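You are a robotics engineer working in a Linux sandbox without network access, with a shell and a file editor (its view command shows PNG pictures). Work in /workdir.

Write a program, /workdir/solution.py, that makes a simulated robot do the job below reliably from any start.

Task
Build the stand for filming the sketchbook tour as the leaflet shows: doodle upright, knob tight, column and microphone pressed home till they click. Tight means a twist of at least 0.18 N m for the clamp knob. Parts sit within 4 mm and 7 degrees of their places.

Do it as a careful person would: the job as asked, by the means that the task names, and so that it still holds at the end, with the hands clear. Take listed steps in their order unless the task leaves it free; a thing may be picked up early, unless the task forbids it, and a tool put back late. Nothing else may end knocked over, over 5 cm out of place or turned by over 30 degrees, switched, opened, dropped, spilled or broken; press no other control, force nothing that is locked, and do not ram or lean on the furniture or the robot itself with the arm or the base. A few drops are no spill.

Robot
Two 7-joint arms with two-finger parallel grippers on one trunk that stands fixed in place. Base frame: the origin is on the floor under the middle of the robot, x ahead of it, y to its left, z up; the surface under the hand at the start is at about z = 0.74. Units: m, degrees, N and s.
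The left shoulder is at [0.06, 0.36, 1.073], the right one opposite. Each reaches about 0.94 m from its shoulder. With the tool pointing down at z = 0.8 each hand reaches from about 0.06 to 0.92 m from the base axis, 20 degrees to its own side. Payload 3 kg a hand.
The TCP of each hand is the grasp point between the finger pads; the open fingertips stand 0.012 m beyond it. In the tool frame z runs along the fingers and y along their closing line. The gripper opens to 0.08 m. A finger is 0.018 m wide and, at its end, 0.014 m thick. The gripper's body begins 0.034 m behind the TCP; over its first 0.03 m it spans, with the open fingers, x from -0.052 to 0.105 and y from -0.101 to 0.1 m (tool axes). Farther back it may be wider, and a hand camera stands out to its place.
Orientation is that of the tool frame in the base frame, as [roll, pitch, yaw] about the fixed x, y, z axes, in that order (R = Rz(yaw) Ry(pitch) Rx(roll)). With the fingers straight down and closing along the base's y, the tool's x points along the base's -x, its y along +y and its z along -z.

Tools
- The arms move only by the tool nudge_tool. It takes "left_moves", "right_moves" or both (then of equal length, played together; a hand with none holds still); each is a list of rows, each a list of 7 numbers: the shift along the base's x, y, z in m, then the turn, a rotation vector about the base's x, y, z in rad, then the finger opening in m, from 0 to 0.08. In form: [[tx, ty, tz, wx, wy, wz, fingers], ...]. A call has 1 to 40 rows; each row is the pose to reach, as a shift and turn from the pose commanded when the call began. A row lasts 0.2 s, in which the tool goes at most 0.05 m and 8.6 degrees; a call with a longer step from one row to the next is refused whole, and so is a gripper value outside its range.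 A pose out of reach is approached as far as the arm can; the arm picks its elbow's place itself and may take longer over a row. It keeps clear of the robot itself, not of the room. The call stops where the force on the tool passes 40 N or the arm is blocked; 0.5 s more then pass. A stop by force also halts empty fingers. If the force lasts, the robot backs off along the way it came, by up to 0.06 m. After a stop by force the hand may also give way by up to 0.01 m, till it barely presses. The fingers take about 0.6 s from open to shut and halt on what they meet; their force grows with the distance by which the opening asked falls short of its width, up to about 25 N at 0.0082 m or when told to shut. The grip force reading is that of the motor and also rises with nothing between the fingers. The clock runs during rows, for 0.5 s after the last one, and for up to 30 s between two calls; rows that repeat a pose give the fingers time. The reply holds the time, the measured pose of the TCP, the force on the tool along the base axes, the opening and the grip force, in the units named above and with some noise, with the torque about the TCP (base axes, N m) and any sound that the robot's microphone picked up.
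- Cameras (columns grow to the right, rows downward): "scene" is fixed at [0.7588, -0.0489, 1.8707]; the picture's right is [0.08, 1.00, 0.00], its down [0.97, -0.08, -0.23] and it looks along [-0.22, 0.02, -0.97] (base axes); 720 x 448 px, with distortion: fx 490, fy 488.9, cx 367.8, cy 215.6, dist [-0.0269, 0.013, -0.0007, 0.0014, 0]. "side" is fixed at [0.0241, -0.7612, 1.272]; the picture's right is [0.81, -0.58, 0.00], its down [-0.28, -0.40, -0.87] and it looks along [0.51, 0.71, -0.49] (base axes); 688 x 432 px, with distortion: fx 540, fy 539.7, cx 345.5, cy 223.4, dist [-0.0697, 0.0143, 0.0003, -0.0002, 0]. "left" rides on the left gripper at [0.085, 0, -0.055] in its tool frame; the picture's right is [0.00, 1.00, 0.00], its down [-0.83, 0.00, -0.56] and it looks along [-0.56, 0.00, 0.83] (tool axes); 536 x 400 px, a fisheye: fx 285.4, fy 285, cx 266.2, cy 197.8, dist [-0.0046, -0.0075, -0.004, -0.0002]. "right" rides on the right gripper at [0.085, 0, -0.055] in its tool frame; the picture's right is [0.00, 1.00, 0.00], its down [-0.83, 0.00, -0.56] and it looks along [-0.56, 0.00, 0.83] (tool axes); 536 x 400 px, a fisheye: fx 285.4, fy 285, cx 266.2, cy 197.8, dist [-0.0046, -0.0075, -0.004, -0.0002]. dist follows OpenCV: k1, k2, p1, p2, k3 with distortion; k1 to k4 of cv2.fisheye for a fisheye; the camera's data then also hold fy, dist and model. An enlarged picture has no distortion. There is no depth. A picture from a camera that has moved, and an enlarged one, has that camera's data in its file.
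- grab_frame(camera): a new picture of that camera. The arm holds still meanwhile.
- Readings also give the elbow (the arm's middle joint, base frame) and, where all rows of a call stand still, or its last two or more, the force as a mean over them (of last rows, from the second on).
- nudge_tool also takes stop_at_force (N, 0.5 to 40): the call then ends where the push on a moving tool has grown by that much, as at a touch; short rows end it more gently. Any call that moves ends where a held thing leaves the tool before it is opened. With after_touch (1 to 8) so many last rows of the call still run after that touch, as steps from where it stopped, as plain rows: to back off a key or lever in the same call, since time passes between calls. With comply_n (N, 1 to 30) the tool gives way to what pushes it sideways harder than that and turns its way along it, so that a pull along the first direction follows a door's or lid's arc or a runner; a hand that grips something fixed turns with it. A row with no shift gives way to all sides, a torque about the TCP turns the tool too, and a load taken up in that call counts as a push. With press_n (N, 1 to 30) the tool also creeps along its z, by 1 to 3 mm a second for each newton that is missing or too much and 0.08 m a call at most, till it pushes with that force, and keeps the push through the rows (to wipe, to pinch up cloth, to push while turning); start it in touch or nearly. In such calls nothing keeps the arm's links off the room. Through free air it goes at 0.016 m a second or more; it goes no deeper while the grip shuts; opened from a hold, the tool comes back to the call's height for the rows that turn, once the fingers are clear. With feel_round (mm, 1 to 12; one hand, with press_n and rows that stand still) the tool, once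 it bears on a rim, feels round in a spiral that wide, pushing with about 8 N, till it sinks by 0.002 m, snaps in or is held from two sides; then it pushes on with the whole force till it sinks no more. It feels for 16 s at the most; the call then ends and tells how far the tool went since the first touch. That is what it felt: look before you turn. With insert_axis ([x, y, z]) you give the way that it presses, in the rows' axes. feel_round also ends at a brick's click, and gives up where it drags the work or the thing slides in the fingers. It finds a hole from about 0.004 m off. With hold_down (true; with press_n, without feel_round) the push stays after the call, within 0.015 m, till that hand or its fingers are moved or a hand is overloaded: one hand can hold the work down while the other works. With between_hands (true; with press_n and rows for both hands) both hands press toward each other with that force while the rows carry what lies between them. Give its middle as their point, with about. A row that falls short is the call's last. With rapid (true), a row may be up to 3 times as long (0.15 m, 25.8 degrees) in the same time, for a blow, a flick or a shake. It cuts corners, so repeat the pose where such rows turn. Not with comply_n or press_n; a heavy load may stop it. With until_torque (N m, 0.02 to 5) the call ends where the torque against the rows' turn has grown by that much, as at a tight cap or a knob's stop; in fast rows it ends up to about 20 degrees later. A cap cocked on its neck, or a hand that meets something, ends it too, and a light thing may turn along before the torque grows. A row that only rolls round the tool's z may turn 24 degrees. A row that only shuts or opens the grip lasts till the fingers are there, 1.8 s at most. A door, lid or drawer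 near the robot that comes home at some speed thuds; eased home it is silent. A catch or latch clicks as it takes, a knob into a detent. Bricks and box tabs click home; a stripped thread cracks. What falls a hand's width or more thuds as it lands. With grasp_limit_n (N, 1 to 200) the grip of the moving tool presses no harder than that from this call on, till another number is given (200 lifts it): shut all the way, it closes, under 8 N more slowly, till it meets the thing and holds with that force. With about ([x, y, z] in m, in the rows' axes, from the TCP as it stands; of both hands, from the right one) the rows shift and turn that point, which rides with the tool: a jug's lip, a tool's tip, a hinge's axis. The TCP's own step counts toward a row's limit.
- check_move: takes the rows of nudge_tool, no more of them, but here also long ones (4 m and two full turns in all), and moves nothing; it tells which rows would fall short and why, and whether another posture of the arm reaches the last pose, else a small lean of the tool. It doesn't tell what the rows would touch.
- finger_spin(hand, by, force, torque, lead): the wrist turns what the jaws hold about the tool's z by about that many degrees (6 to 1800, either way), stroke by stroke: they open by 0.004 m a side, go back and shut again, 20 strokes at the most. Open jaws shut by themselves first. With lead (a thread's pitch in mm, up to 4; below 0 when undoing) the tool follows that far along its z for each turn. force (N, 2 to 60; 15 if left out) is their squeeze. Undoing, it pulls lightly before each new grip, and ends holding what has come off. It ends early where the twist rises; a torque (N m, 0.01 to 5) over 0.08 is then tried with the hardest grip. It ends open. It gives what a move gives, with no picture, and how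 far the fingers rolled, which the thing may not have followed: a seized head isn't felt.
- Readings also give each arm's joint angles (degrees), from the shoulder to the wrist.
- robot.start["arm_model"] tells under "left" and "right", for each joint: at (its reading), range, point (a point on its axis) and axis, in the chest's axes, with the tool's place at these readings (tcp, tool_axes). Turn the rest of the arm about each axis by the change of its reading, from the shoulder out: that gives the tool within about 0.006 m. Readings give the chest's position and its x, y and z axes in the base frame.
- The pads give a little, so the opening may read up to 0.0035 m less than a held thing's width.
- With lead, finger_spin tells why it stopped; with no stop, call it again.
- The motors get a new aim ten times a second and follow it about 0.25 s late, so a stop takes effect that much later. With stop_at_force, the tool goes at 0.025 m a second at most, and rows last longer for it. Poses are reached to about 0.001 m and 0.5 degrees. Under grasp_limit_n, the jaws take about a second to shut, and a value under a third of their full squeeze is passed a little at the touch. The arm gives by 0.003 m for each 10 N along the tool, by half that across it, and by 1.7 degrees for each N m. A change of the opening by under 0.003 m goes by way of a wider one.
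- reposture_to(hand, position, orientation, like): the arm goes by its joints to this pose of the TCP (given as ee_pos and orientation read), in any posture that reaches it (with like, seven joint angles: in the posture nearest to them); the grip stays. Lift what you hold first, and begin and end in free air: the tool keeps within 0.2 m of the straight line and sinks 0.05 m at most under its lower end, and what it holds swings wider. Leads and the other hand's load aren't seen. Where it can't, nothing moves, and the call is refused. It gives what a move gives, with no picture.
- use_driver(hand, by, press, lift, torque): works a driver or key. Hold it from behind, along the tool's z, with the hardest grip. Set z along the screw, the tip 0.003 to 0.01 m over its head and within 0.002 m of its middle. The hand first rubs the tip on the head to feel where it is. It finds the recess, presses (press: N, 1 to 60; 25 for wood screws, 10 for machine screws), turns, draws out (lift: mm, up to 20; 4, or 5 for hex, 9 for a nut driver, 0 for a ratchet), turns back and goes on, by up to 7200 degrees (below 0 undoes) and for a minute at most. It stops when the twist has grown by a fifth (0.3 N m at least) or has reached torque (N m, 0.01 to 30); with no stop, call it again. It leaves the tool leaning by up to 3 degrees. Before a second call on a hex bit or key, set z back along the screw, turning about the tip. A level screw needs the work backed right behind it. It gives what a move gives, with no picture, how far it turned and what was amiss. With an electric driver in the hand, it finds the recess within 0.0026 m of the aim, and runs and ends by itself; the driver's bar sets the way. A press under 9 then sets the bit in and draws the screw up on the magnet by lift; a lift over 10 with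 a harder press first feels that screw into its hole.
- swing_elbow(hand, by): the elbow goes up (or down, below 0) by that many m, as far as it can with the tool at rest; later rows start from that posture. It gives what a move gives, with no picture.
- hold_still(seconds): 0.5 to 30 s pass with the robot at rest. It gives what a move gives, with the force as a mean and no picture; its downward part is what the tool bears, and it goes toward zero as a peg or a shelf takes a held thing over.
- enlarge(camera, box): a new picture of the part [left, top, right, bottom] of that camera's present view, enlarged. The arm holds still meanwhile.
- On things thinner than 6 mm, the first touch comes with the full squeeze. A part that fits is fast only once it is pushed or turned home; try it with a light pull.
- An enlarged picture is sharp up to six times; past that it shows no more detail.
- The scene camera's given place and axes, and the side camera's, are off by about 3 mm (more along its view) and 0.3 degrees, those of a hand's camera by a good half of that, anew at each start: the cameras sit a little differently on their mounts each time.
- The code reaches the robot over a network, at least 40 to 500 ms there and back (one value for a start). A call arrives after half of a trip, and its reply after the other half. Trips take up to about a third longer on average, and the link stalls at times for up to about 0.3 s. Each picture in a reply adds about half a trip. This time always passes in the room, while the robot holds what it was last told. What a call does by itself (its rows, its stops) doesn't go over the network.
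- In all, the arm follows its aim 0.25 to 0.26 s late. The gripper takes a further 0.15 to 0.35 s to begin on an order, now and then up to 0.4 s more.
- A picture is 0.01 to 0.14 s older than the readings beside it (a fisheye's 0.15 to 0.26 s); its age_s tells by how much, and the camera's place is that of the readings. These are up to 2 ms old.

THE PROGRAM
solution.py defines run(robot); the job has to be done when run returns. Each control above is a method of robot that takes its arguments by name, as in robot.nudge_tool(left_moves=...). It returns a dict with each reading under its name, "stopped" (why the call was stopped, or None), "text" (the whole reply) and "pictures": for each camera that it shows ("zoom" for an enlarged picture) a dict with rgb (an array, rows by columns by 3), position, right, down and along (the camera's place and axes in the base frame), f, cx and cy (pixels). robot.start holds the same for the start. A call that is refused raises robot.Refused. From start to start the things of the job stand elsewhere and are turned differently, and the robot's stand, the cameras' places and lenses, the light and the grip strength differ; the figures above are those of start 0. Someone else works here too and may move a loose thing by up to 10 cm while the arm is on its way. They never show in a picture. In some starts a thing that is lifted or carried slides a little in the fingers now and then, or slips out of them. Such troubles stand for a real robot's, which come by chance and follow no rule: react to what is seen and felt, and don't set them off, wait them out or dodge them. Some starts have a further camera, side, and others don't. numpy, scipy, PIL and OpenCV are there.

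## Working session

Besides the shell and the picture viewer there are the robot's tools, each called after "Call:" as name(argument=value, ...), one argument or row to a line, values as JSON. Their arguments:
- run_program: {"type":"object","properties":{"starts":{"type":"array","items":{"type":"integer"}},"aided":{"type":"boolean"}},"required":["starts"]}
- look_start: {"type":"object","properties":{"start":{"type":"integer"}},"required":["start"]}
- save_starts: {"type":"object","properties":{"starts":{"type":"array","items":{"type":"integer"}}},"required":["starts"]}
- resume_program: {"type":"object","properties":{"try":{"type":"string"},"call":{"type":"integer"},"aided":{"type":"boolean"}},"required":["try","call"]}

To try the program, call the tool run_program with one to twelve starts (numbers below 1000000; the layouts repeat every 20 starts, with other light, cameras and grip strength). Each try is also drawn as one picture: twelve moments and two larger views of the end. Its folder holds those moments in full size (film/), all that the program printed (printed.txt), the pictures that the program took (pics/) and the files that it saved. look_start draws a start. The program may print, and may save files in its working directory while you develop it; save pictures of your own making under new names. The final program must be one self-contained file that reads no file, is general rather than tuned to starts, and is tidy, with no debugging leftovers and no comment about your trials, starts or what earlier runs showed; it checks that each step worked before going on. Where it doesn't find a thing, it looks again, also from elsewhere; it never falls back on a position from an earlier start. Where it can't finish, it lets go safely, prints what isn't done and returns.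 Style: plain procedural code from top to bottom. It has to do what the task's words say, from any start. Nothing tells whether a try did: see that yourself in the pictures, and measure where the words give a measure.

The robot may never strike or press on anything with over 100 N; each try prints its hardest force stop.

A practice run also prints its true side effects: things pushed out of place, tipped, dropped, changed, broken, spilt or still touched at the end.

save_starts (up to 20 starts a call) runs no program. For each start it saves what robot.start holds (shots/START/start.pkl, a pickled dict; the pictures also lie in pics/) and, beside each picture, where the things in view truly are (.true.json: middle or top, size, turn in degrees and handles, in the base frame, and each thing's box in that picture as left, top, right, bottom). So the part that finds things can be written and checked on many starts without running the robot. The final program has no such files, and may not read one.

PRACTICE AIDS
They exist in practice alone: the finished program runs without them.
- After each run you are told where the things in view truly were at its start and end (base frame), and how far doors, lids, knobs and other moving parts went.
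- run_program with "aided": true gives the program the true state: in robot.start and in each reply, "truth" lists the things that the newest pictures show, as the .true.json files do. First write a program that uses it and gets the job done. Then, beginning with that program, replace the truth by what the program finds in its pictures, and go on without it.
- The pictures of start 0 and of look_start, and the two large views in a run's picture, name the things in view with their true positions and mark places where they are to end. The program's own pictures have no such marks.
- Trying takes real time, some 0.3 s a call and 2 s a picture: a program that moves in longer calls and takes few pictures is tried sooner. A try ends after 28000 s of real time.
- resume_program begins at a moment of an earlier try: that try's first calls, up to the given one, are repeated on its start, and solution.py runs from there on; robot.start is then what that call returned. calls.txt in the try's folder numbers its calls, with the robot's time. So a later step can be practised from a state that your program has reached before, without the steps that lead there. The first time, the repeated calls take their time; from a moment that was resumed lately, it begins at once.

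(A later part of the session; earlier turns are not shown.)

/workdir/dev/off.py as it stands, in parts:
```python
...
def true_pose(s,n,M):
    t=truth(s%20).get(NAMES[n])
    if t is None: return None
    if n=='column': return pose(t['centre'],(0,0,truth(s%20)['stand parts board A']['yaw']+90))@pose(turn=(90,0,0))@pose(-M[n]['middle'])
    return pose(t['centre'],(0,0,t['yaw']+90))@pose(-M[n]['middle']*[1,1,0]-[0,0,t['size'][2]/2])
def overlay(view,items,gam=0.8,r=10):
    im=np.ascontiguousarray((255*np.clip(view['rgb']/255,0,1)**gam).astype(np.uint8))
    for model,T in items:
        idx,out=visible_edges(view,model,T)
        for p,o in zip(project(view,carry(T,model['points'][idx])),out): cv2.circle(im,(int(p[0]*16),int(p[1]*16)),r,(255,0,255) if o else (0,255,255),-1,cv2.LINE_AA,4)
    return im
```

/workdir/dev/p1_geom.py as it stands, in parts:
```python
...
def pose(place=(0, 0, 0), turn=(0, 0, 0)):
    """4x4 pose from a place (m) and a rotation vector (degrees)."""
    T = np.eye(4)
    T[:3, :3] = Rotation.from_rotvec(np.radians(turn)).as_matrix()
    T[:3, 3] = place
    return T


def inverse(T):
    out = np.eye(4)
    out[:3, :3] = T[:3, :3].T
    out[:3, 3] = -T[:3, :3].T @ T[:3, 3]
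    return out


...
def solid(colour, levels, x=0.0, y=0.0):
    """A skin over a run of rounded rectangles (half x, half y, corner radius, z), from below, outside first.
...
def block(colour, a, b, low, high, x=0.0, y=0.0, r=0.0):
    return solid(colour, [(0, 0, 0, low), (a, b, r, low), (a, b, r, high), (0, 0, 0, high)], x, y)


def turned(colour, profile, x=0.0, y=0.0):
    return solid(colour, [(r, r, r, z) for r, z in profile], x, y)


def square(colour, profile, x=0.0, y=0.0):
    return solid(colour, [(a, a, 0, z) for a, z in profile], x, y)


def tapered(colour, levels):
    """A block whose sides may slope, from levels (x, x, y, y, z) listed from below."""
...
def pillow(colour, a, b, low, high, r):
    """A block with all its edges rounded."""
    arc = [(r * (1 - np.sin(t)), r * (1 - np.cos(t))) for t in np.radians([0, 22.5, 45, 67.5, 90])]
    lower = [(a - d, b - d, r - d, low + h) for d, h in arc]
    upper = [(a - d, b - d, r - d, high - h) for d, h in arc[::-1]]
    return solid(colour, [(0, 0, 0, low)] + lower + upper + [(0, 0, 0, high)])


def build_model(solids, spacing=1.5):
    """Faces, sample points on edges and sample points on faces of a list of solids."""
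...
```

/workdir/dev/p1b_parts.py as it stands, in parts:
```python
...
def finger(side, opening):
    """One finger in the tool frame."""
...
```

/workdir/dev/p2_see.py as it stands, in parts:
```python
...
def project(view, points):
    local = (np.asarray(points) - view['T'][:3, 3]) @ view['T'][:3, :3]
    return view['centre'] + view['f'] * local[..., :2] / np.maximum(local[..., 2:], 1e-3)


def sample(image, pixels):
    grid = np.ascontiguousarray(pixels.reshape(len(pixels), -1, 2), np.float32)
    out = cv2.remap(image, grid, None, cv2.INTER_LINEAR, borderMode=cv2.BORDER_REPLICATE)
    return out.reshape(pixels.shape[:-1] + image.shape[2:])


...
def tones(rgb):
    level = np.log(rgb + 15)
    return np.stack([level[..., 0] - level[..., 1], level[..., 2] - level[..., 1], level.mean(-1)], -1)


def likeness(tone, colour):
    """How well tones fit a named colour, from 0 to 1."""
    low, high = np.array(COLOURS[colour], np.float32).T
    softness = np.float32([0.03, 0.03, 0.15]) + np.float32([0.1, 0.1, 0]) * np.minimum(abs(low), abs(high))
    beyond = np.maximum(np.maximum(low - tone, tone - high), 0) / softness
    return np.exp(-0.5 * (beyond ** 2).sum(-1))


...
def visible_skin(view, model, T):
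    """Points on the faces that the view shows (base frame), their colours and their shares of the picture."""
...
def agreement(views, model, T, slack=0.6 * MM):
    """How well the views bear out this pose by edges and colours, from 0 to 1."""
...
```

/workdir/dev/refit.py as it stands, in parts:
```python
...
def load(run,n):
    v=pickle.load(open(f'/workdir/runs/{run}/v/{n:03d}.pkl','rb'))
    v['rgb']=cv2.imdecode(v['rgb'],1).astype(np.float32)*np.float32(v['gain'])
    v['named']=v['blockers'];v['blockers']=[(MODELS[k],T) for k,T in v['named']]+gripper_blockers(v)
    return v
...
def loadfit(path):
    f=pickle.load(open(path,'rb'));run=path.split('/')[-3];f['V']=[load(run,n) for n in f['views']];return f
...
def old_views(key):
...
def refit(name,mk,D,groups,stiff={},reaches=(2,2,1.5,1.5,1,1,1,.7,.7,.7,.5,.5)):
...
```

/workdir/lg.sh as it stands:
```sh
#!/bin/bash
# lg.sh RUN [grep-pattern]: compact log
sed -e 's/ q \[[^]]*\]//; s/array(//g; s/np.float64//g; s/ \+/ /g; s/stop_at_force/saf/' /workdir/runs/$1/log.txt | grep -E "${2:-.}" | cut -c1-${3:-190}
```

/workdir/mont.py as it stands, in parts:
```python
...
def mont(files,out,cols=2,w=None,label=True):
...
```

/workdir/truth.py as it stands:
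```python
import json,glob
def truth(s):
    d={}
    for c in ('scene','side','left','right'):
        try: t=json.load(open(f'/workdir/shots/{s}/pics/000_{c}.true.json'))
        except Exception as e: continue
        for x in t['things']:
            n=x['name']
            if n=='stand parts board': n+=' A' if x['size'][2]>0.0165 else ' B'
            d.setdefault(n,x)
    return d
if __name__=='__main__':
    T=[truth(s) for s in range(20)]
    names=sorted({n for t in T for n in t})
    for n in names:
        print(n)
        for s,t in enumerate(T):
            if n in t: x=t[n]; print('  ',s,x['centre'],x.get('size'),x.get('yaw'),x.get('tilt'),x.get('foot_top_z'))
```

View /tmp/m.png

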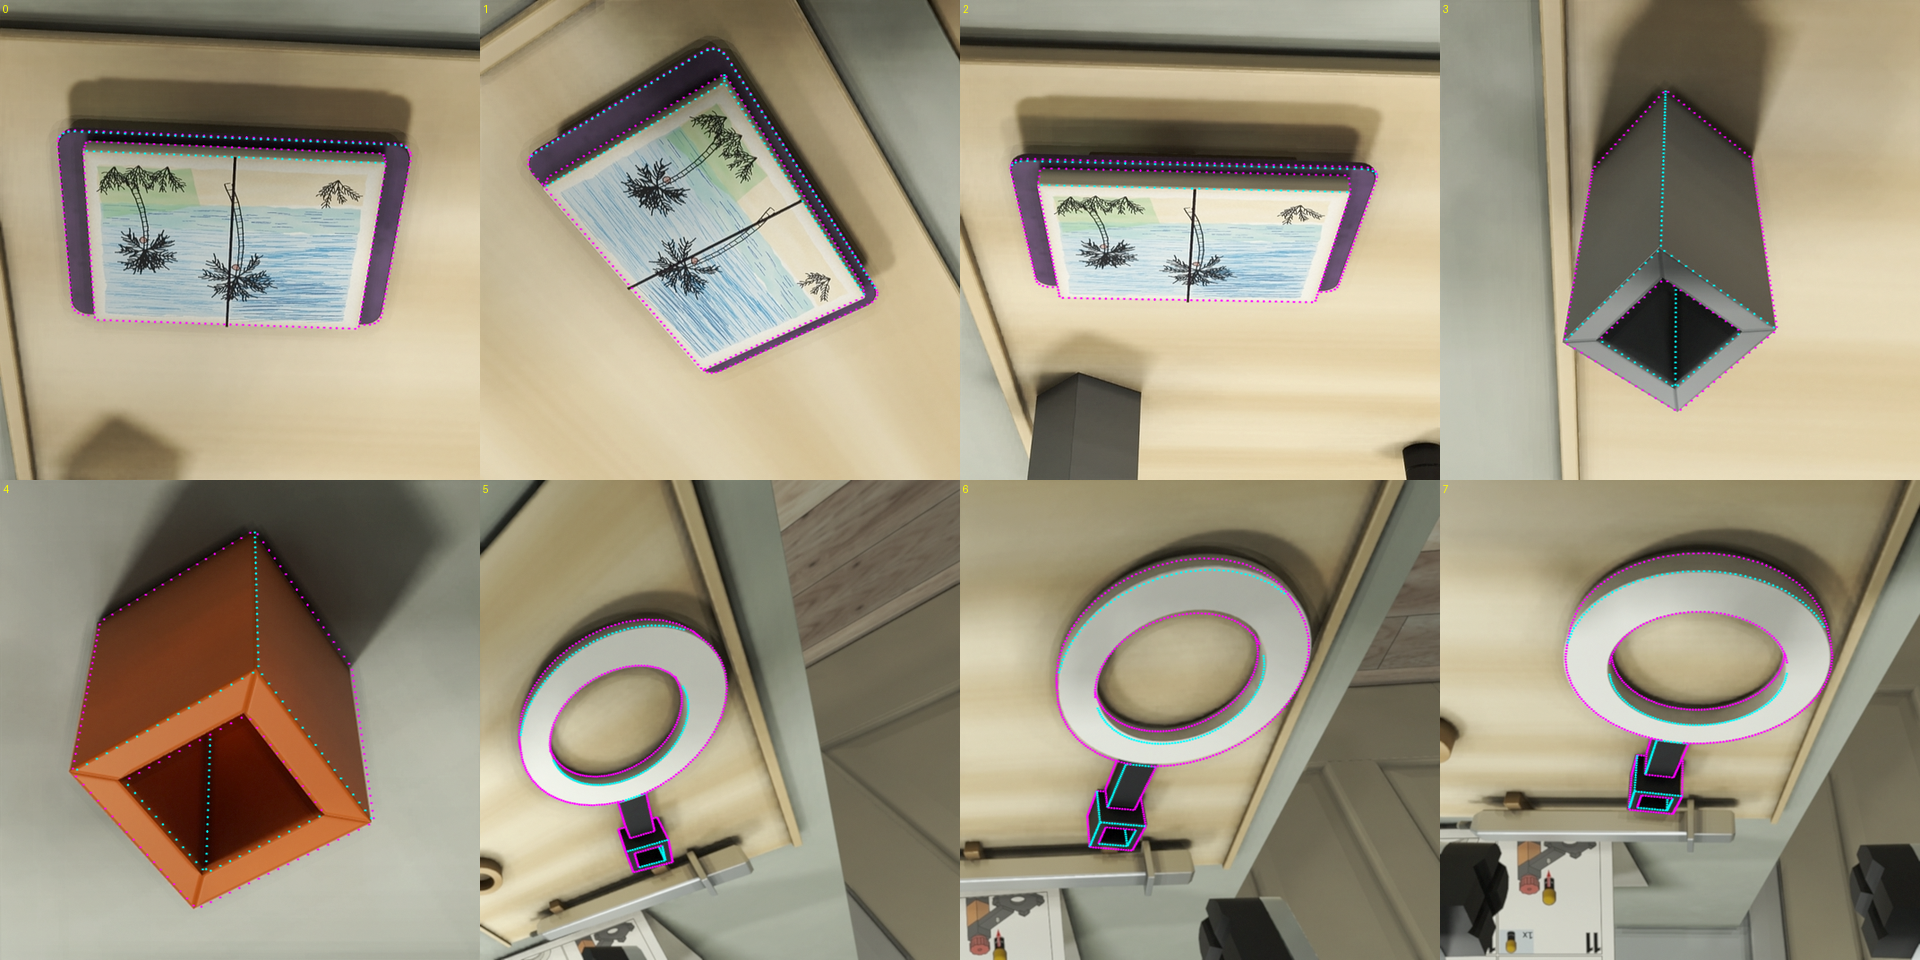

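```bash
cd /workdir && cat > /tmp/r3.py <<'EOF'
exec(open('/workdir/dev/refit.py').read())
ims=[]
for run,n in [('006_start1',225),('006_start1',95),('006_start1',63),('006_start1',166),('006_start1',196),('006_start1',167)]:
    v=load(run,n);v['blockers']=[]
    fm=build_model([finger(s,v['opening']) for s in (1,-1)]+[tapered('grey',[(-25,25,-100,100,-50),(-25,25,-100,100,-31)])],1)
    ims.append(overlay(v,[(fm,v['tool'])]))
    print(n,v['opening'],v['rgb'].shape,v['f'])
v=load('006_start1',225);H=v['rgb'].shape[0];g=v['rgb'].mean(2)
for x in (100,300,500):
    x=int(x*H/560);col=cv2.GaussianBlur(g,(0,0),2)[:,x];y=np.argmax(abs(np.diff(col[int(H*.72):int(H*.8)])))+int(H*.72)
    d=(inverse(v['tool'])@v['T'])[:3,:3]@[*((np.array([x,y+.5])-v['centre'])/v['f']),1];o=(inverse(v['tool'])@v['T'])[:3,3]
    print(o/MM,d,'x at z=-34',(o+d*(-.034-o[2])/d[2])/MM)
mont(ims,'/tmp/m.png',3,600)
EOF
OMP_NUM_THREADS=1 python3 /tmp/r3.py
```

```text
225 0.0141 (536, 536, 3) 256.9
95 0.057 (536, 536, 3) 403.8
63 0.0293 (536, 536, 3) 648.6
166 0.0158 (536, 536, 3) 310.1
196 0.0252 (536, 536, 3) 1046.7
167 0.0158 (536, 536, 3) 309.6
[ 86.76  -0.75 -56.37] [-1.26 -1.22  0.36] x at z=-34 [  7.69 -77.57 -34.  ]
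[ 86.76  -0.75 -56.37] [-1.25 -0.48  0.36] x at z=-34 [  9.97 -30.13 -34.  ]
[ 86.76  -0.75 -56.37] [-1.25  0.27  0.36] x at z=-34 [  9.57  15.73 -34.  ]
```

View /tmp/m.png

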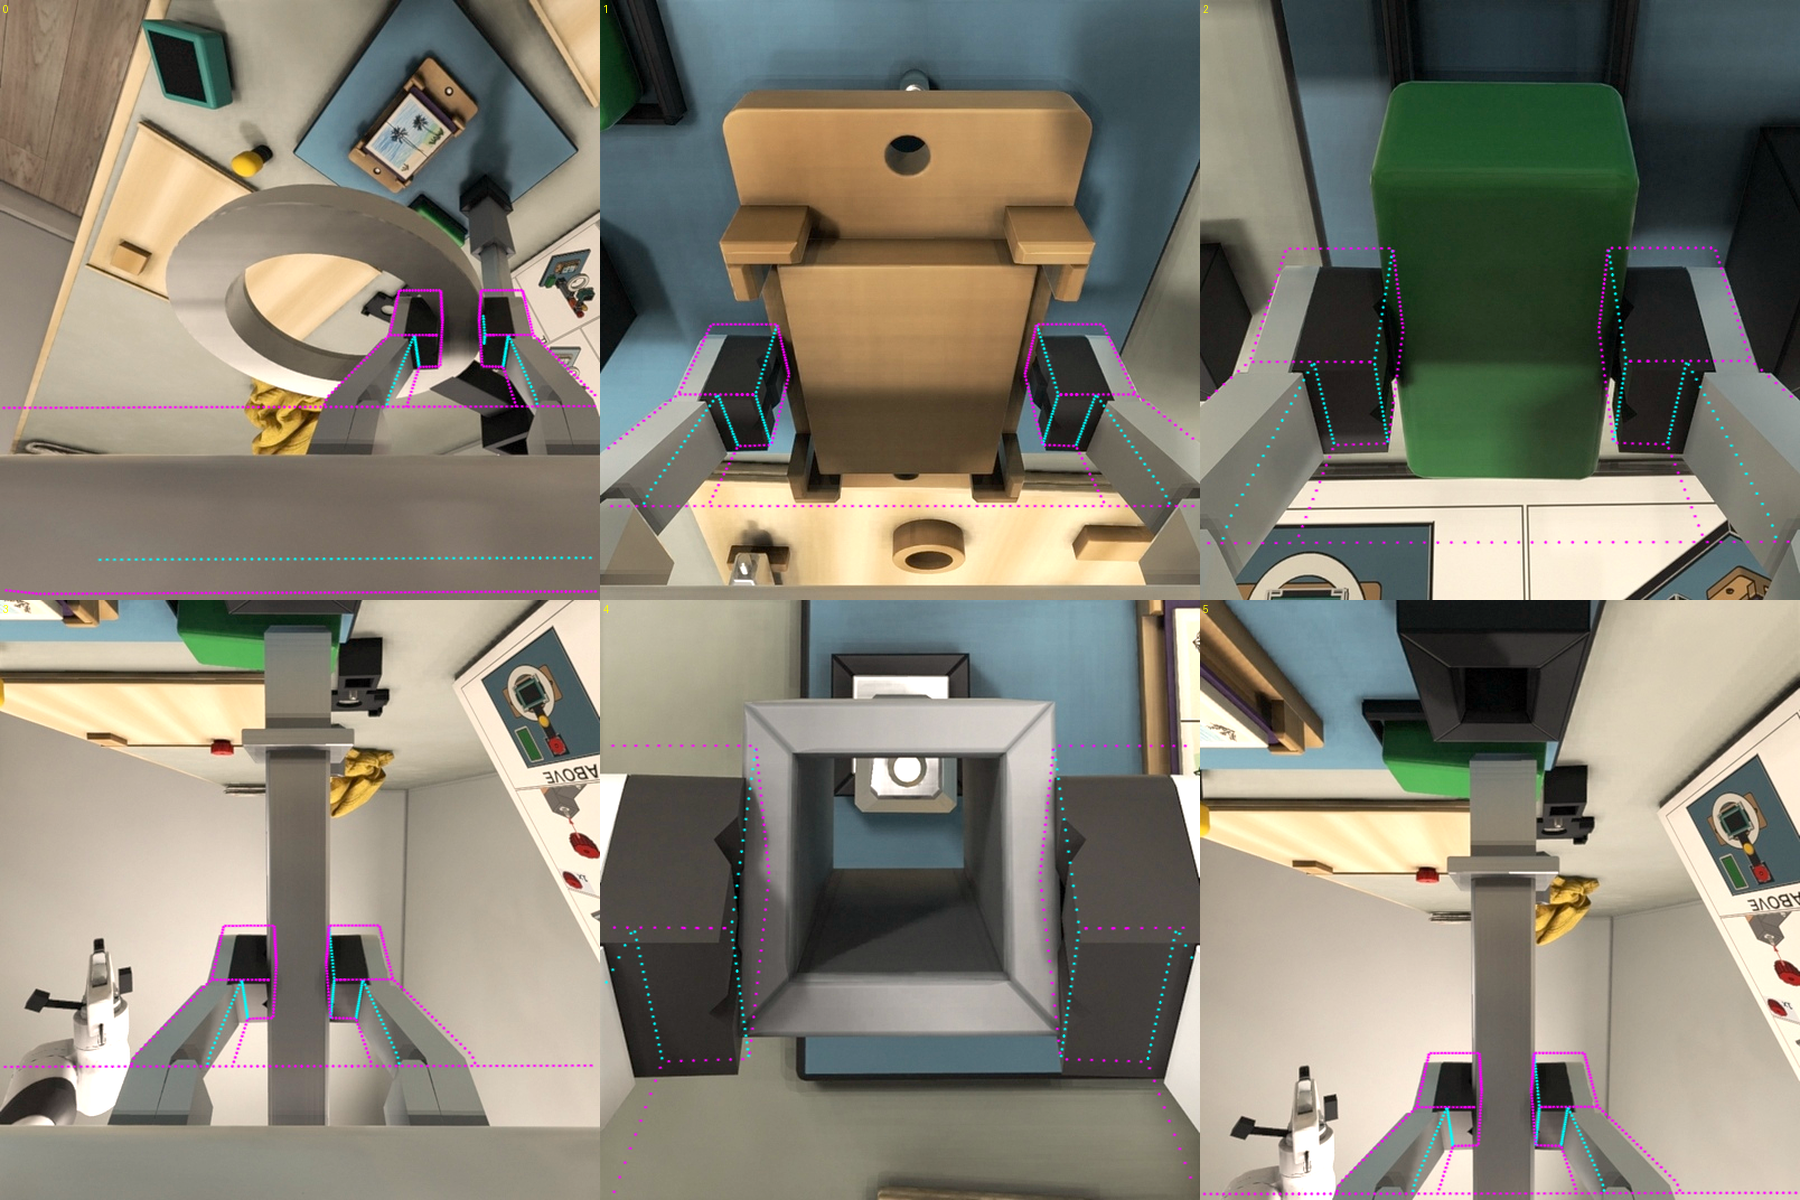

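```bash
cd /workdir && cat > /tmp/r4.py <<'EOF'
exec(open('/workdir/dev/refit.py').read())
ims=[]
V=old_views(['socket']);T=fit(V+old_views(['base']),MODELS['base'],true_pose(0,'base',MODELS),(5,5,3,.1,.1,2))
for v in V: ims.append(overlay(v,[(MODELS['base'],T)],0.5))
V=old_views(['square column','column top','column foot']);T=true_pose(0,'column',MODELS)
T=max([fit(V,MODELS['column'],S,(5,5,5,3,3,5)) for S in (T,T@pose((0,0,.1793),(180,0,0)))],key=lambda S:agreement(V,MODELS['column'],S))
for v in old_views(['column top'])+old_views(['column foot']): ims.append(overlay(v,[(MODELS['column'],T)],1))
mont(ims,'/tmp/m.png',4,480)
EOF
OMP_NUM_THREADS=1 python3 /tmp/r4.py
```

```text
(no output)
```

View /tmp/m.png

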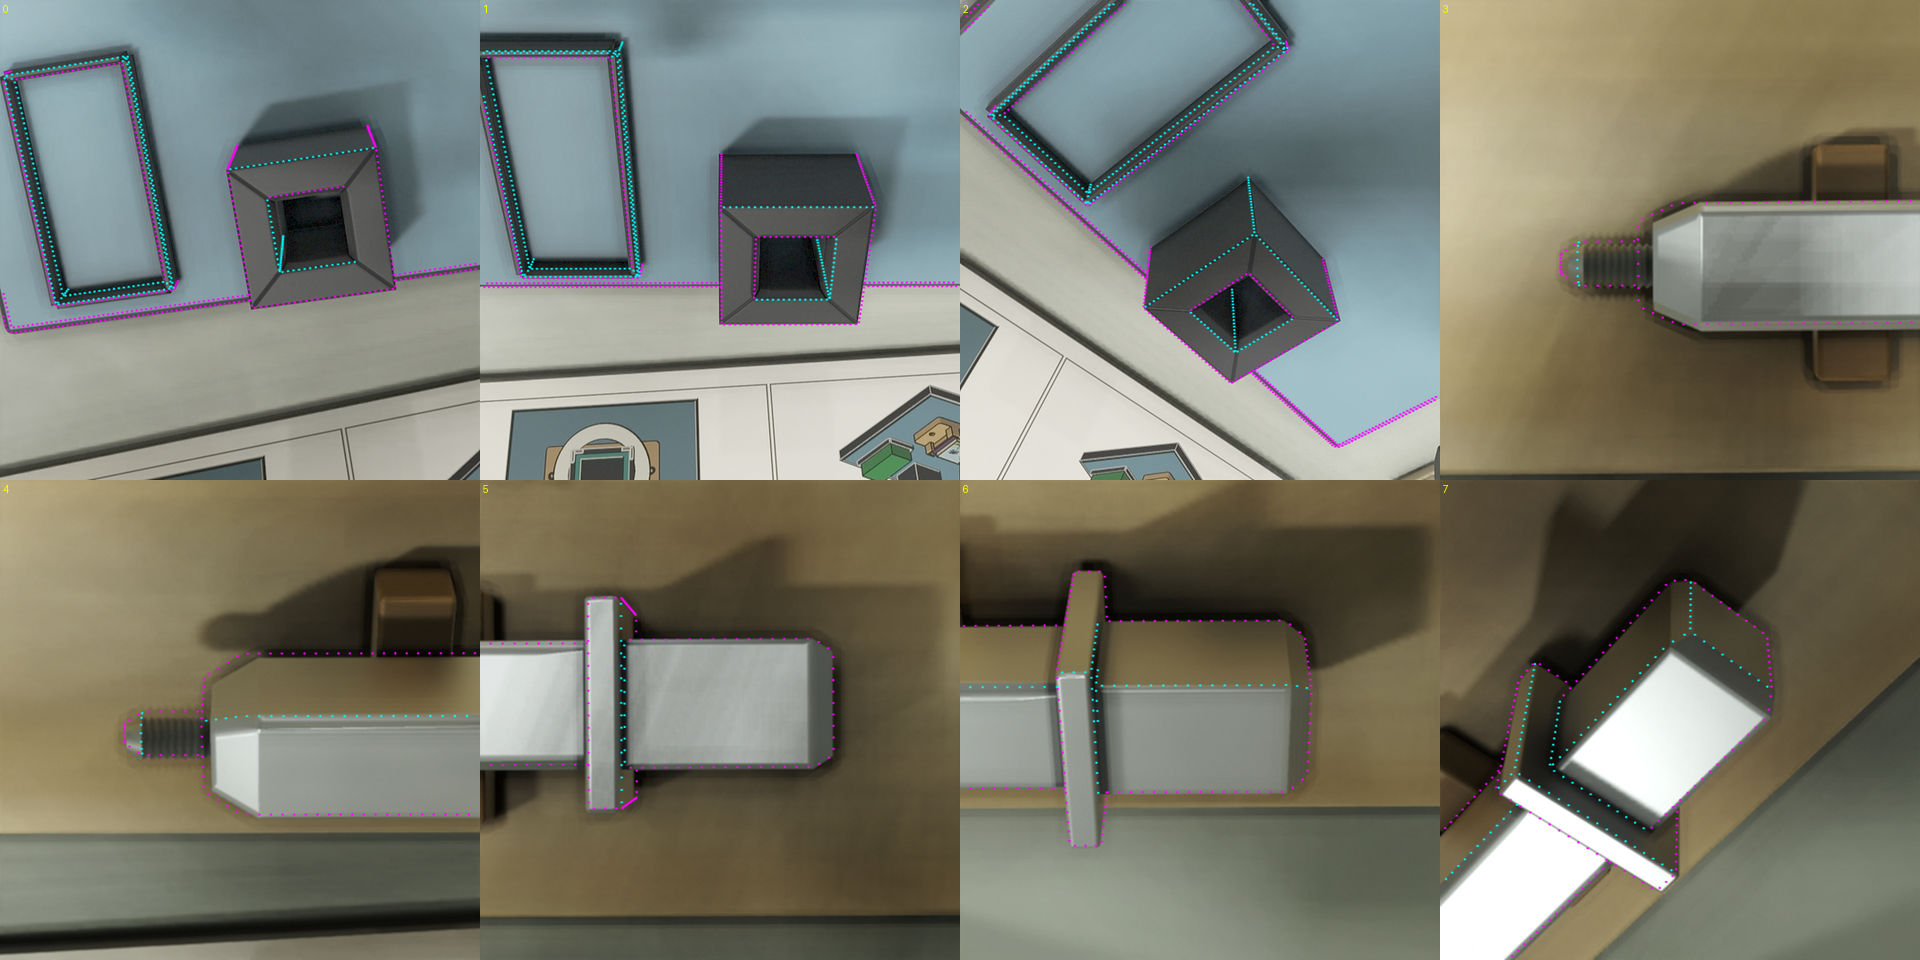

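```bash
cd /workdir && cat > /tmp/r5.py <<'EOF'
exec(open('/workdir/dev/refit.py').read())
ims=[]
def go(name,keys,mk,D,fits=(),T=None,sp=(5,5,.05,.5,.5,5),show=(1,4),stiff={},z=None,gam=.8,V=None):
    V=V or old_views(keys);T=true_pose(0,name,MODELS) if T is None else T
    T=fit(V,MODELS[name],T,(5,5,2,3,3,8) if sp[2]>1 else sp)
    if z: T[2,3]=z
    G=[(V,T,sp)]
    for p in fits:
        f=loadfit('/workdir/runs/'+p);G.append((f['V'],f['T'],(3,3,3,2,2,5)))
    m,G=refit(name,mk,D,G,stiff)
    ims.extend(overlay(V[k],[(m,G[0][1])],gam) for k in show)
V=old_views(['square column','column top','column foot']);T=true_pose(0,'column',MODELS)
T=max([fit(V,MODELS['column'],S,(5,5,5,3,3,5)) for S in (T,T@pose((0,0,.1793),(180,0,0)))],key=lambda S:agreement(V,MODELS['column'],S))
go('column',['square column','column top','column foot'],lambda d:[square('steel',[(0,0),(d.f0,0),(d.f,d.fz),(d.f,d.z1),(d.fl,d.z1),(d.fl,d.z2),(0,d.z2)]),solid('steel',[(d.s,d.s,1.2,d.z2),(d.s,d.s,1.2,d.z3),(d.t,d.t,1.2,d.z4),(0,0,0,d.z4)]),turned('steel',[(d.r,d.z4),(d.r,d.z5),(d.r2,d.z6),(0,d.z6)])],dict(f0=6,f=8,fz=2.8,z1=26.2,fl=12.8,z2=30.2,s=8,z3=161.5,t=5.6,z4=167.5,r=2.9,z5=177,r2=1.4,z6=179.3),['006_start1/v/150_recognise_column.fit'],T=T,sp=(3,3,3,1,1,3),show=(3,),gam=1)
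go('base',['socket','base'],lambda d:[block('black',100,100,0,13.7,r=2),block('blue',98,98,13.7,14.3),square('black',[(0,14.3),(d.s,14.3),(d.s,d.st),(d.h,d.st),(d.h2,d.st2),(d.h2,14.4)],d.sx),solid('black',[(d.fa,d.fb,0,14.2),(d.fa,d.fb,0,14.3),(d.fa,d.fb,0,d.ft),(d.ia+d.c,d.ib+d.c,0,d.ft),(d.ia,d.ib,0,d.it),(d.ia,d.ib,0,14.3)],d.fx,d.fy),pin(14.3,22,-30,51.4),pin(14.3,22,-30,-51.4)],dict(s=19,st=43.7,h=10.2,h2=8.6,st2=41.5,sx=70.7,fa=36,fb=19,ft=21.5,ia=32.8,ib=15.6,c=1.5,it=19.5,fx=55.2,fy=-62),sp=(3,3,3,.1,.1,3),show=(8,10),gam=.5)
go('knob',['clamp knob'],lambda d:[turned('red',[(d.i,0),(d.r0,0),(d.r0,d.z),(d.r,d.z),(d.r,d.h),(d.i,d.h),(d.i,0)])],dict(i=3.2,r0=13.2,z=4.2,r=15.9,h=18),z=.7458,show=(5,))
go('microphone',['microphone'],lambda d:[turned('black',[(0,0),(d.r,0),(d.r,d.z)]),turned('yellow',[(0,d.z),(d.r1,d.z),(d.r2,d.z2),(d.r2,d.z3),(d.r4,37.3),(d.r5,39.6),(4.6,d.z6),(0,d.z6+.7)])],dict(r=8,z=20,r1=8.6,r2=10.6,z2=23,z3=34,r4=9.7,r5=7.8,z6=41.3),z=.7458,show=(5,))
go('camera',['small camera'],lambda d:[turned('black',[(0,0),(d.r,0),(d.r,d.z)]),pillow('teal',d.a,d.b,d.z,d.h,d.c),block('black',d.sa,d.sb,d.h,d.h+.2)],dict(r=11,z=11,a=20,b=28,h=37,c=4,sa=15,sb=22),z=.7398,show=(1,5))
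go('battery',['battery pack'],lambda d:[pillow('green',d.a,d.b,0,d.h,d.c)],dict(a=32,b=15,h=20,c=2.7),['006_start1/v/050_recognise_battery.fit'],T=pose([.459,.264,.762],(0,0,-26))@pose(turn=(0,-14,0))@pose([0,0,-.01]),sp=(3,3,3,3,3,5),show=(4,))
mont(ims,'/tmp/m.png',4,480)
EOF
OMP_NUM_THREADS=1 python3 /tmp/r5.py; python3 -c "
from truth import truth
for k,v in truth(3).items(): print(k,v['size'])"
```

```text
column rms 0.205 {'f0': 6.64, 'f': 8.0, 'fz': 2.62, 'z1': 26.4, 'fl': 12.71, 'z2': 30.26, 's': 7.64, 'z3': 161.22, 't': 5.85, 'z4': 168.0, 'r': 2.91, 'z5': 177.0, 'r2': 1.27, 'z6': 179.26}
  moved [-0.19  0.03  0.31] [-0.18  0.86 -0.09] z 762.5 score [0.64 0.74 0.75 0.7  0.68 0.81 0.84 0.64]
  moved [-0.06  0.49 -0.86] [-0.44  0.94 -0.06] z 763.5 score [0.71 0.6 ]
base rms 0.328 {'s': 19.1, 'st': 43.42, 'h': 10.34, 'h2': 9.01, 'st2': 41.17, 'sx': 70.72, 'fa': 35.0, 'fb': 18.33, 'ft': 21.35, 'ia': 32.1, 'ib': 14.76, 'c': 2.71, 'it': 17.17, 'fx': 55.25, 'fy': -62.31}
  moved [-0.02 -0.11  0.21] [-0.06 -0.04 -0.  ] z 741.1 score [0.72 0.51 0.61 0.68 0.63 0.73 0.7  0.38 0.22 0.29 0.38]
knob rms 0.174 {'i': 3.35, 'r0': 13.03, 'z': 5.93, 'r': 16.12, 'h': 18.43}
  moved [-0.23 -0.06  0.  ] [-0.02  0.13  0.26] z 745.8 score [0.65 0.59 0.56 0.58 0.62 0.59 0.58]
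microphone rms 0.139 {'r': 8.08, 'z': 20.12, 'r1': 8.52, 'r2': 10.62, 'z2': 23.34, 'z3': 34.24, 'r4': 10.18, 'r5': 8.44, 'z6': 41.76}
  moved [-0.04 -0.02  0.  ] [-0.05  0.   -0.51] z 745.8 score [0.86 0.92 0.82 0.84 0.91 0.87 0.88]
camera rms 0.157 {'r': 11.86, 'z': 9.88, 'a': 20.24, 'b': 28.08, 'h': 36.31, 'c': 4.47, 'sa': 15.15, 'sb': 22.01}
  moved [ 0.25  0.07 -0.  ] [0.24 0.05 0.11] z 739.8 score [0.6  0.92 0.56 0.85 0.87 0.83 0.81]
battery rms 0.167 {'a': 31.89, 'b': 14.71, 'h': 20.36, 'c': 2.35}
  moved [ 0.19  0.26 -0.25] [ 0.87 -0.07  0.05] z 751.1 score [0.66 0.83 0.88 0.61 0.81 0.79 0.89]
  moved [ 0.23 -0.04 -0.07] [-0.06 -0.38 -0.  ] z 740.3 score [0.83 0.9 ]
long spacer [0.026, 0.026, 0.06]
ring light [0.1, 0.163, 0.022]
short spacer [0.026, 0.026, 0.035]
camera arm [0.066, 0.138, 0.022]
small camera [0.056, 0.04, 0.037]
battery pack [0.03, 0.064, 0.02]
book rest [0.118, 0.058, 0.021]
open doodle book [0.074, 0.049, 0.007]
square column [0.026, 0.026, 0.179]
clamp knob [0.032, 0.032, 0.018]
microphone [0.021, 0.021, 0.042]
stand parts board A [0.26, 0.28, 0.018]
stand parts board B [0.26, 0.28, 0.015]
filming stand base [0.2, 0.2, 0.044]
```

View /tmp/m.png

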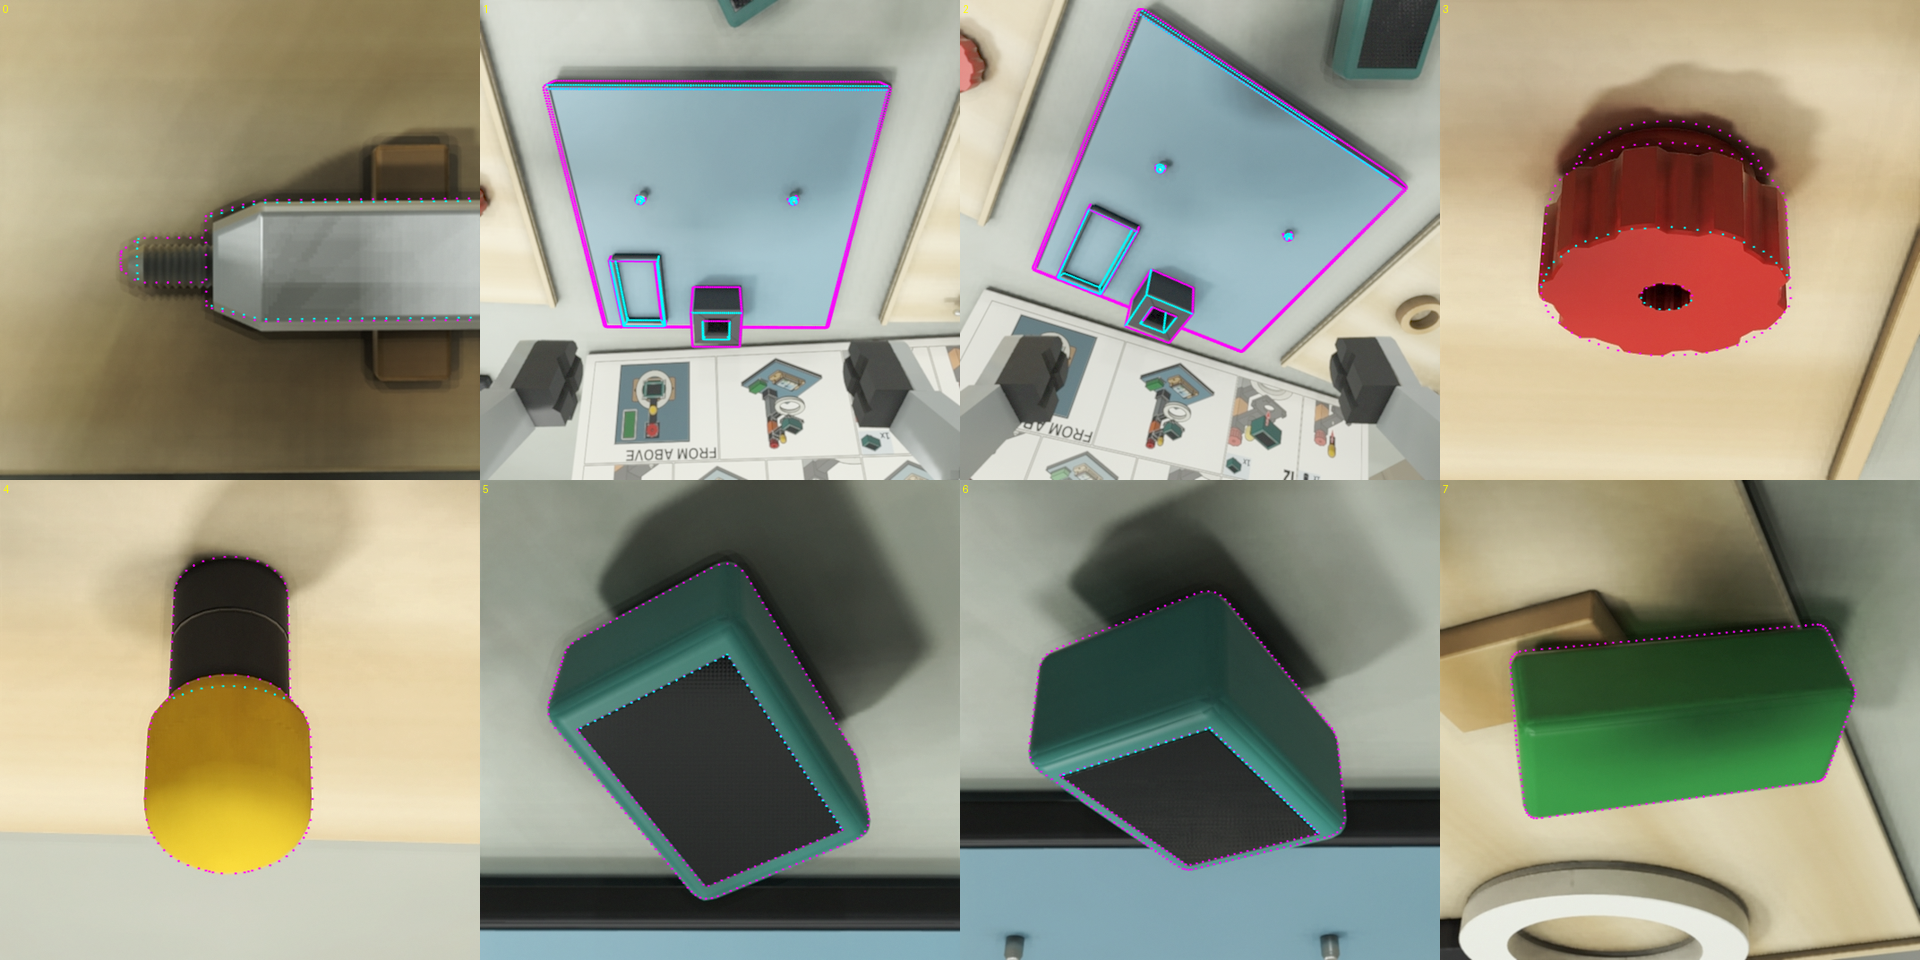

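```bash
cd /workdir && ./lg.sh 006_start1 . 200 | tail -42 | grep -vE 'nudge l 3 ' | head -24; ./lg.sh 006_start4 . 170 | tail -26 | head -14
```

```text
 #201 t301.4 nudge r 3 [ 631.8 -94.2 1002.4 89.8 -45.3 0.4] F [0.0, 0.0, -0.2] o 0.0252 
 #202 t303.4 nudge r 39 {'saf': 5} [632. -93.3 981.7 89.7 -45.2 0.8] F [-1.8, 0.8, -0.6] o 0.0252 {'stopped': "stopped in row 7 (right hand): the force on the tool changed by as much as was asked; the
 #203 t305.1 nudge r 3 [633. -94.3 981.8 90.1 -45.4 0. ] F [0.2, -0.7, -1.2] o 0.0323 {'heard': 'thud'}
 #204 t306.3 nudge r 3 [ 632.7 -64.4 1013.9 90.1 -45.4 0. ] F [-0.4, 0.9, -0.1] o 0.0323 
fit put_in_place long spacer v [205] x1 score 0.77 moved [-0.42 -0.06 0.07] [-0.22 -0.21 0.42] err [ 0.8 -0.1 0.3] 0.1s
===== ring light at call 205
plan ring light ('left', 'cost 3.8', 'tcp', [-70.3, 29.7, 16.4]), 'pick', [-50., 5., -2.]), 'place', [-45., 0., 0.]), 'fall', (0.0)) 0.5s
 #207 t312.5 nudge r 24 [ 269.7 -622.1 1094.2 -29.9 -0. -0.2] F [-1.0, -0.6, 0.0] o 0.0323 
 #209 t316.1 nudge l 15 [531.7 303. 875.2 -50.3 5. -2.4] F [0.4, 0.0, -0.3] o 0.0801 
fit recognise ring light v [210] x4 score 0.36 moved [-2.31 -0.95 5.87] [-4.63 2.2 1.68] err [-1.3 0.8 0.7] 0.3s
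fit recognise ring light v [210] x9 score 0.36 moved [-0. -0. -0.01] [-0.01 -0.01 0. ] err [-1.3 0.8 0.7] 0.6s
fit refresh_neighbours left board v [210] x1 score 0.40 moved [ 1. -3.8 0.22] [-0.16 0.1 0.44] err 0.1s
plan ring light ('left', 'cost 3.0', 'tcp', [-70.3, 29.7, 13.9]), 'pick', [-49., 0., -0.]), 'place', [-45., 0., 0.]), 'fall', (0.0)) 0.0s
 #212 t318.9 nudge l 5 [467.9 260.3 836.1 -48.6 0.4 -0. ] F [0.5, -0.6, -0.3] o 0.0801 
fit recognise ring light v [210, 214] x4 score 0.37 moved [0.12 0.27 0.59] [-0.03 -0.13 0.15] err [-1.2 1.1 1.3] 1.1s
fit recognise ring light v [210, 214] x9 score 0.37 moved [0. 0. 0.01] [ 0. 0. -0.] err [-1.2 1.1 1.3] 1.5s
plan ring light ('left', 'cost 3.0', 'tcp', [-70.3, 29.7, 13.9]), 'pick', [-48., 0., -0.]), 'place', [-45., 0., 0.]), 'fall', (0.0)) 0.0s
 #218 t328.4 nudge l 10 {'saf': 6} [474.5 260.7 761.8 -48.3 -0.1 -0.2] F [0.7, 0.0, 0.4] o 0.03 
 #221 t332.4 nudge l 4 [470.5 260.9 799.3 -48.4 0.6 0. ] F [-0.4, 0.2, -0.4] o 0.0141 
 #223 t337.8 nudge l 23 [561.9 -69.4 968.7 -45.3 -0.1 0.2] F [-0.4, 0.4, -0.8] o 0.0141 
fit check_grip ring light v [225] x1 score 0.17 moved [ 0.83 -0.13 -0.1 ] [ 0.12 -0.68 0.36] err [-1.1 1. 0.9] 0.1s
fit check_grip ring light v [225] x13 score 0.17 moved [-0.04 -0.02 -0.02] [0.02 0.03 0.19] err [-1.1 1. 0.9] 1.4s
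Traceback (most recent call last):
 File "solution.py", line 1487, in run
fit refresh_neighbours right board v [77] x1 score 0.51 moved [-0.28 0.54 0. ] [-0. -0. 0.36] err 0.1s
fit refresh_neighbours book v [77] x1 score 0.44 moved [ 0.37 4.52 -2.41] [ 1.2 -0.68 -0.3 ] err [ 0.1 -0.4 -1. ] 0.0s
plan rest ('right', 'cost 0.3', 'tcp', [ 0., -0., 14.]), 'pick', [-22., 1., 2.]), 'place', [90., -0., 0.]), 'fall', (0.0)) 0.0s
 #79 t138.2 nudge r 5 [ 442.9 -476.4 834.4 -21.8 1.5 1.8] F [-0.2, 0.6, 1.0] o 0.0801 
fit recognise rest v [77, 80] x4 score 0.48 moved [-0.19 -1.54 -3.5 ] [-2.38 -1.26 0.82] err [ 0.8 -0.6 1.4] 0.5s
fit recognise rest v [77, 80] x9 score 0.48 moved [ 0.01 -0.01 0.09] [ 0.02 0.1 -0. ] err [ 0.8 -0.6 1.5] 1.1s
plan rest ('right', 'cost 0.3', 'tcp', [ 0., -0., 14.]), 'pick', [-21., -1., 1.]), 'place', [90., -0., 0.]), 'fall', (0.0)) 0.0s
 #82 t141.4 nudge r 3 [ 440.9 -474.5 831.4 -21.4 -1. 0.7] F [-0.3, -0.5, 0.3] o 0.0718 
 #83 t142.6 nudge r 3 [ 440. -474.2 796. -20.9 -0.9 0.2] F [0.2, -0.1, 0.1] o 0.0718 
 #84 t143.8 nudge r 3 [ 440.1 -475.3 794.7 -20.9 -1. 0.7] F [0.1, 0.0, -0.3] o 0.0718 
 #85 t145.1 nudge r 3 [ 440.2 -475.3 796.1 -21.4 -1. 0.7] F [-0.3, 0.2, -0.2] o 0.0718 
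 #86 t146.3 nudge r 3 [ 440.6 -474.1 794.9 -20.9 -0.9 0.2] F [-0.5, 0.8, -0.5] o 0.0718 
 #87 t148.4 nudge r 10 {'saf': 6} [ 440.3 -476.2 772.2 -21.4 -1.2 0.9] F [-1.1, 0.1, 2.1] o 0.0718 {'stopped': "stopped in row 8 (right hand): the force on the tool chang
Traceback (most recent call last):
```

```bash
cd /workdir && ls -la dev/p*.py dev/refit.py solution.py && grep -n "def tapered" dev/p1_geom.py && cat > /tmp/r6.py <<'EOF'
exec(open('/workdir/dev/refit.py').read())
def parts(v,m,T):
    pts,cols,sh=visible_skin(v,m,T);t=tones(sample(v['rgb'],project(v,pts)))
    return {c:(np.percentile(t[cols==c],[10,50,90],axis=0).T.round(2).tolist(),round(float(likeness(t[cols==c],c).mean()),2)) for c in set(cols)}
for p in sorted(glob.glob('/workdir/runs/006_start*/v/*.fit')):
    f=loadfit(p)
    if f['score']<0.62:
        print(p[14:],round(f['score'],2))
        for c,x in parts(f['V'][-1],MODELS[f['name']],f['T']).items():
            if x[1]<0.85: print('     ',c,x)
EOF
OMP_NUM_THREADS=1 python3 /tmp/r6.py
```

```text
-rw-r--r-- 1 agent agent  6692 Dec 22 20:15 dev/p1_geom.py
-rw-r--r-- 1 agent agent  6008 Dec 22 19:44 dev/p1b_parts.py
-rw-r--r-- 1 agent agent 19508 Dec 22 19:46 dev/p2_see.py
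-rw-r--r-- 1 agent agent 11421 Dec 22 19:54 dev/p3_robot.py
-rw-r--r-- 1 agent agent 10436 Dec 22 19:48 dev/p4_find.py
-rw-r--r-- 1 agent agent  9930 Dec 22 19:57 dev/p5_plan.py
-rw-r--r-- 1 agent agent  5683 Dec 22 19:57 dev/p6_job.py
-rw-r--r-- 1 agent agent  3610 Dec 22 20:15 dev/refit.py
-rw-r--r-- 1 agent agent  1558 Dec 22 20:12 solution.py
94:def tapered(colour, levels):
006_start1/v/064_refit_parent_base.fit 0.59
      blue ([[-0.29, -0.23, -0.19], [0.03, 0.05, 0.08], [3.77, 4.08, 4.58]], 0.82)
006_start1/v/075_recognise_rest.fit 0.47
      wood ([[0.23, 0.27, 0.32], [-0.5, -0.42, -0.37], [3.76, 4.34, 4.79]], 0.82)
      hole ([[0.27, 0.37, 0.37], [-0.76, -0.62, -0.33], [3.54, 3.76, 3.88]], 0.62)
006_start1/v/079_recognise_rest.fit 0.52
      hole ([[0.19, 0.38, 0.4], [-0.65, -0.08, 0.03], [3.13, 3.17, 3.61]], 0.65)
006_start1/v/095_check_grip_rest.fit 0.49
      wood ([[0.17, 0.27, 0.31], [-0.48, -0.4, -0.29], [3.98, 4.51, 4.93]], 0.84)
      hole ([[-0.13, 0.09, 0.18], [-0.38, -0.27, -0.01], [3.27, 3.85, 4.1]], 0.55)
006_start1/v/096_refit_parent_base.fit 0.51
      steel ([[-0.22, -0.22, -0.22], [0.02, 0.02, 0.02], [4.14, 4.14, 4.14]], 0.0)
      black ([[-0.15, -0.12, -0.03], [-0.04, 0.0, 0.05], [3.02, 3.16, 3.69]], 0.74)
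006_start1/v/104_put_in_place_rest.fit 0.57
      wood ([[0.17, 0.27, 0.32], [-0.48, -0.44, -0.26], [4.02, 4.56, 4.9]], 0.84)
      hole ([[0.05, 0.08, 0.36], [-0.41, -0.1, -0.06], [3.54, 4.46, 5.12]], 0.34)
006_start1/v/110_recognise_book.fit 0.58
      purple ([[0.18, 0.25, 0.3], [-0.07, 0.12, 0.3], [3.61, 4.13, 4.44]], 0.69)
      page ([[-0.16, -0.07, 0.12], [-0.24, -0.06, 0.04], [4.33, 5.02, 5.56]], 0.65)
006_start1/v/133_check_grip_book.fit 0.42
      page ([[-0.19, -0.06, 0.12], [-0.23, -0.07, 0.07], [4.04, 4.82, 5.31]], 0.52)
006_start1/v/134_refit_parent_rest.fit 0.48
      wood ([[0.13, 0.26, 0.31], [-0.45, -0.39, -0.27], [3.84, 4.32, 4.78]], 0.8)
006_start1/v/142_put_in_place_book.fit 0.45
      purple ([[0.08, 0.22, 0.28], [-0.17, 0.18, 0.27], [4.01, 4.44, 5.37]], 0.56)
      page ([[-0.19, -0.07, 0.11], [-0.22, -0.03, 0.07], [4.52, 5.31, 5.51]], 0.71)
006_start1/v/167_refit_parent_base.fit 0.5
      black ([[-0.14, 0.01, 0.05], [-0.17, -0.03, -0.0], [2.9, 3.85, 4.08]], 0.83)
006_start1/v/178_recognise_longspacer.fit 0.59
      grey ([[0.02, 0.05, 0.1], [-0.16, -0.12, -0.05], [4.19, 4.48, 4.75]], 0.61)
006_start1/v/182_recognise_longspacer.fit 0.52
      grey ([[0.02, 0.03, 0.05], [-0.15, -0.05, -0.03], [4.71, 5.2, 5.31]], 0.3)
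006_start1/v/196_check_grip_longspacer.fit 0.58
      grey ([[0.0, 0.03, 0.05], [-0.05, -0.03, -0.03], [4.34, 5.11, 5.33]], 0.45)
006_start1/v/197_refit_parent_column.fit 0.62
006_start1/v/210_recognise_ringlight.fit 0.36
      white ([[0.08, 0.09, 0.16], [-0.22, -0.11, -0.08], [4.26, 5.42, 5.68]], 0.13)
      black ([[0.03, 0.1, 0.19], [-0.26, -0.07, -0.03], [3.05, 3.51, 4.39]], 0.56)
006_start1/v/214_recognise_ringlight.fit 0.37
      white ([[0.08, 0.09, 0.16], [-0.23, -0.1, -0.08], [4.48, 5.37, 5.72]], 0.15)
      black ([[0.03, 0.1, 0.18], [-0.24, -0.08, -0.03], [3.14, 3.54, 4.38]], 0.54)
006_start1/v/225_check_grip_ringlight.fit 0.17
      white ([[0.08, 0.09, 0.11], [-0.19, -0.12, -0.09], [4.17, 4.79, 5.49]], 0.1)
      black ([[-0.03, 0.04, 0.09], [-0.14, -0.07, -0.01], [3.03, 3.87, 4.39]], 0.77)
006_start4/v/066_refit_parent_base.fit 0.57
      blue ([[-0.29, -0.25, -0.2], [0.04, 0.04, 0.1], [3.82, 4.04, 4.57]], 0.79)
006_start4/v/077_recognise_rest.fit 0.46
      hole ([[0.21, 0.24, 0.32], [-0.67, -0.49, -0.47], [4.1, 4.64, 4.66]], 0.0)
006_start4/v/080_recognise_rest.fit 0.48
      hole ([[0.27, 0.28, 0.36], [-0.71, -0.39, -0.39], [3.48, 3.81, 3.97]], 0.67)
```

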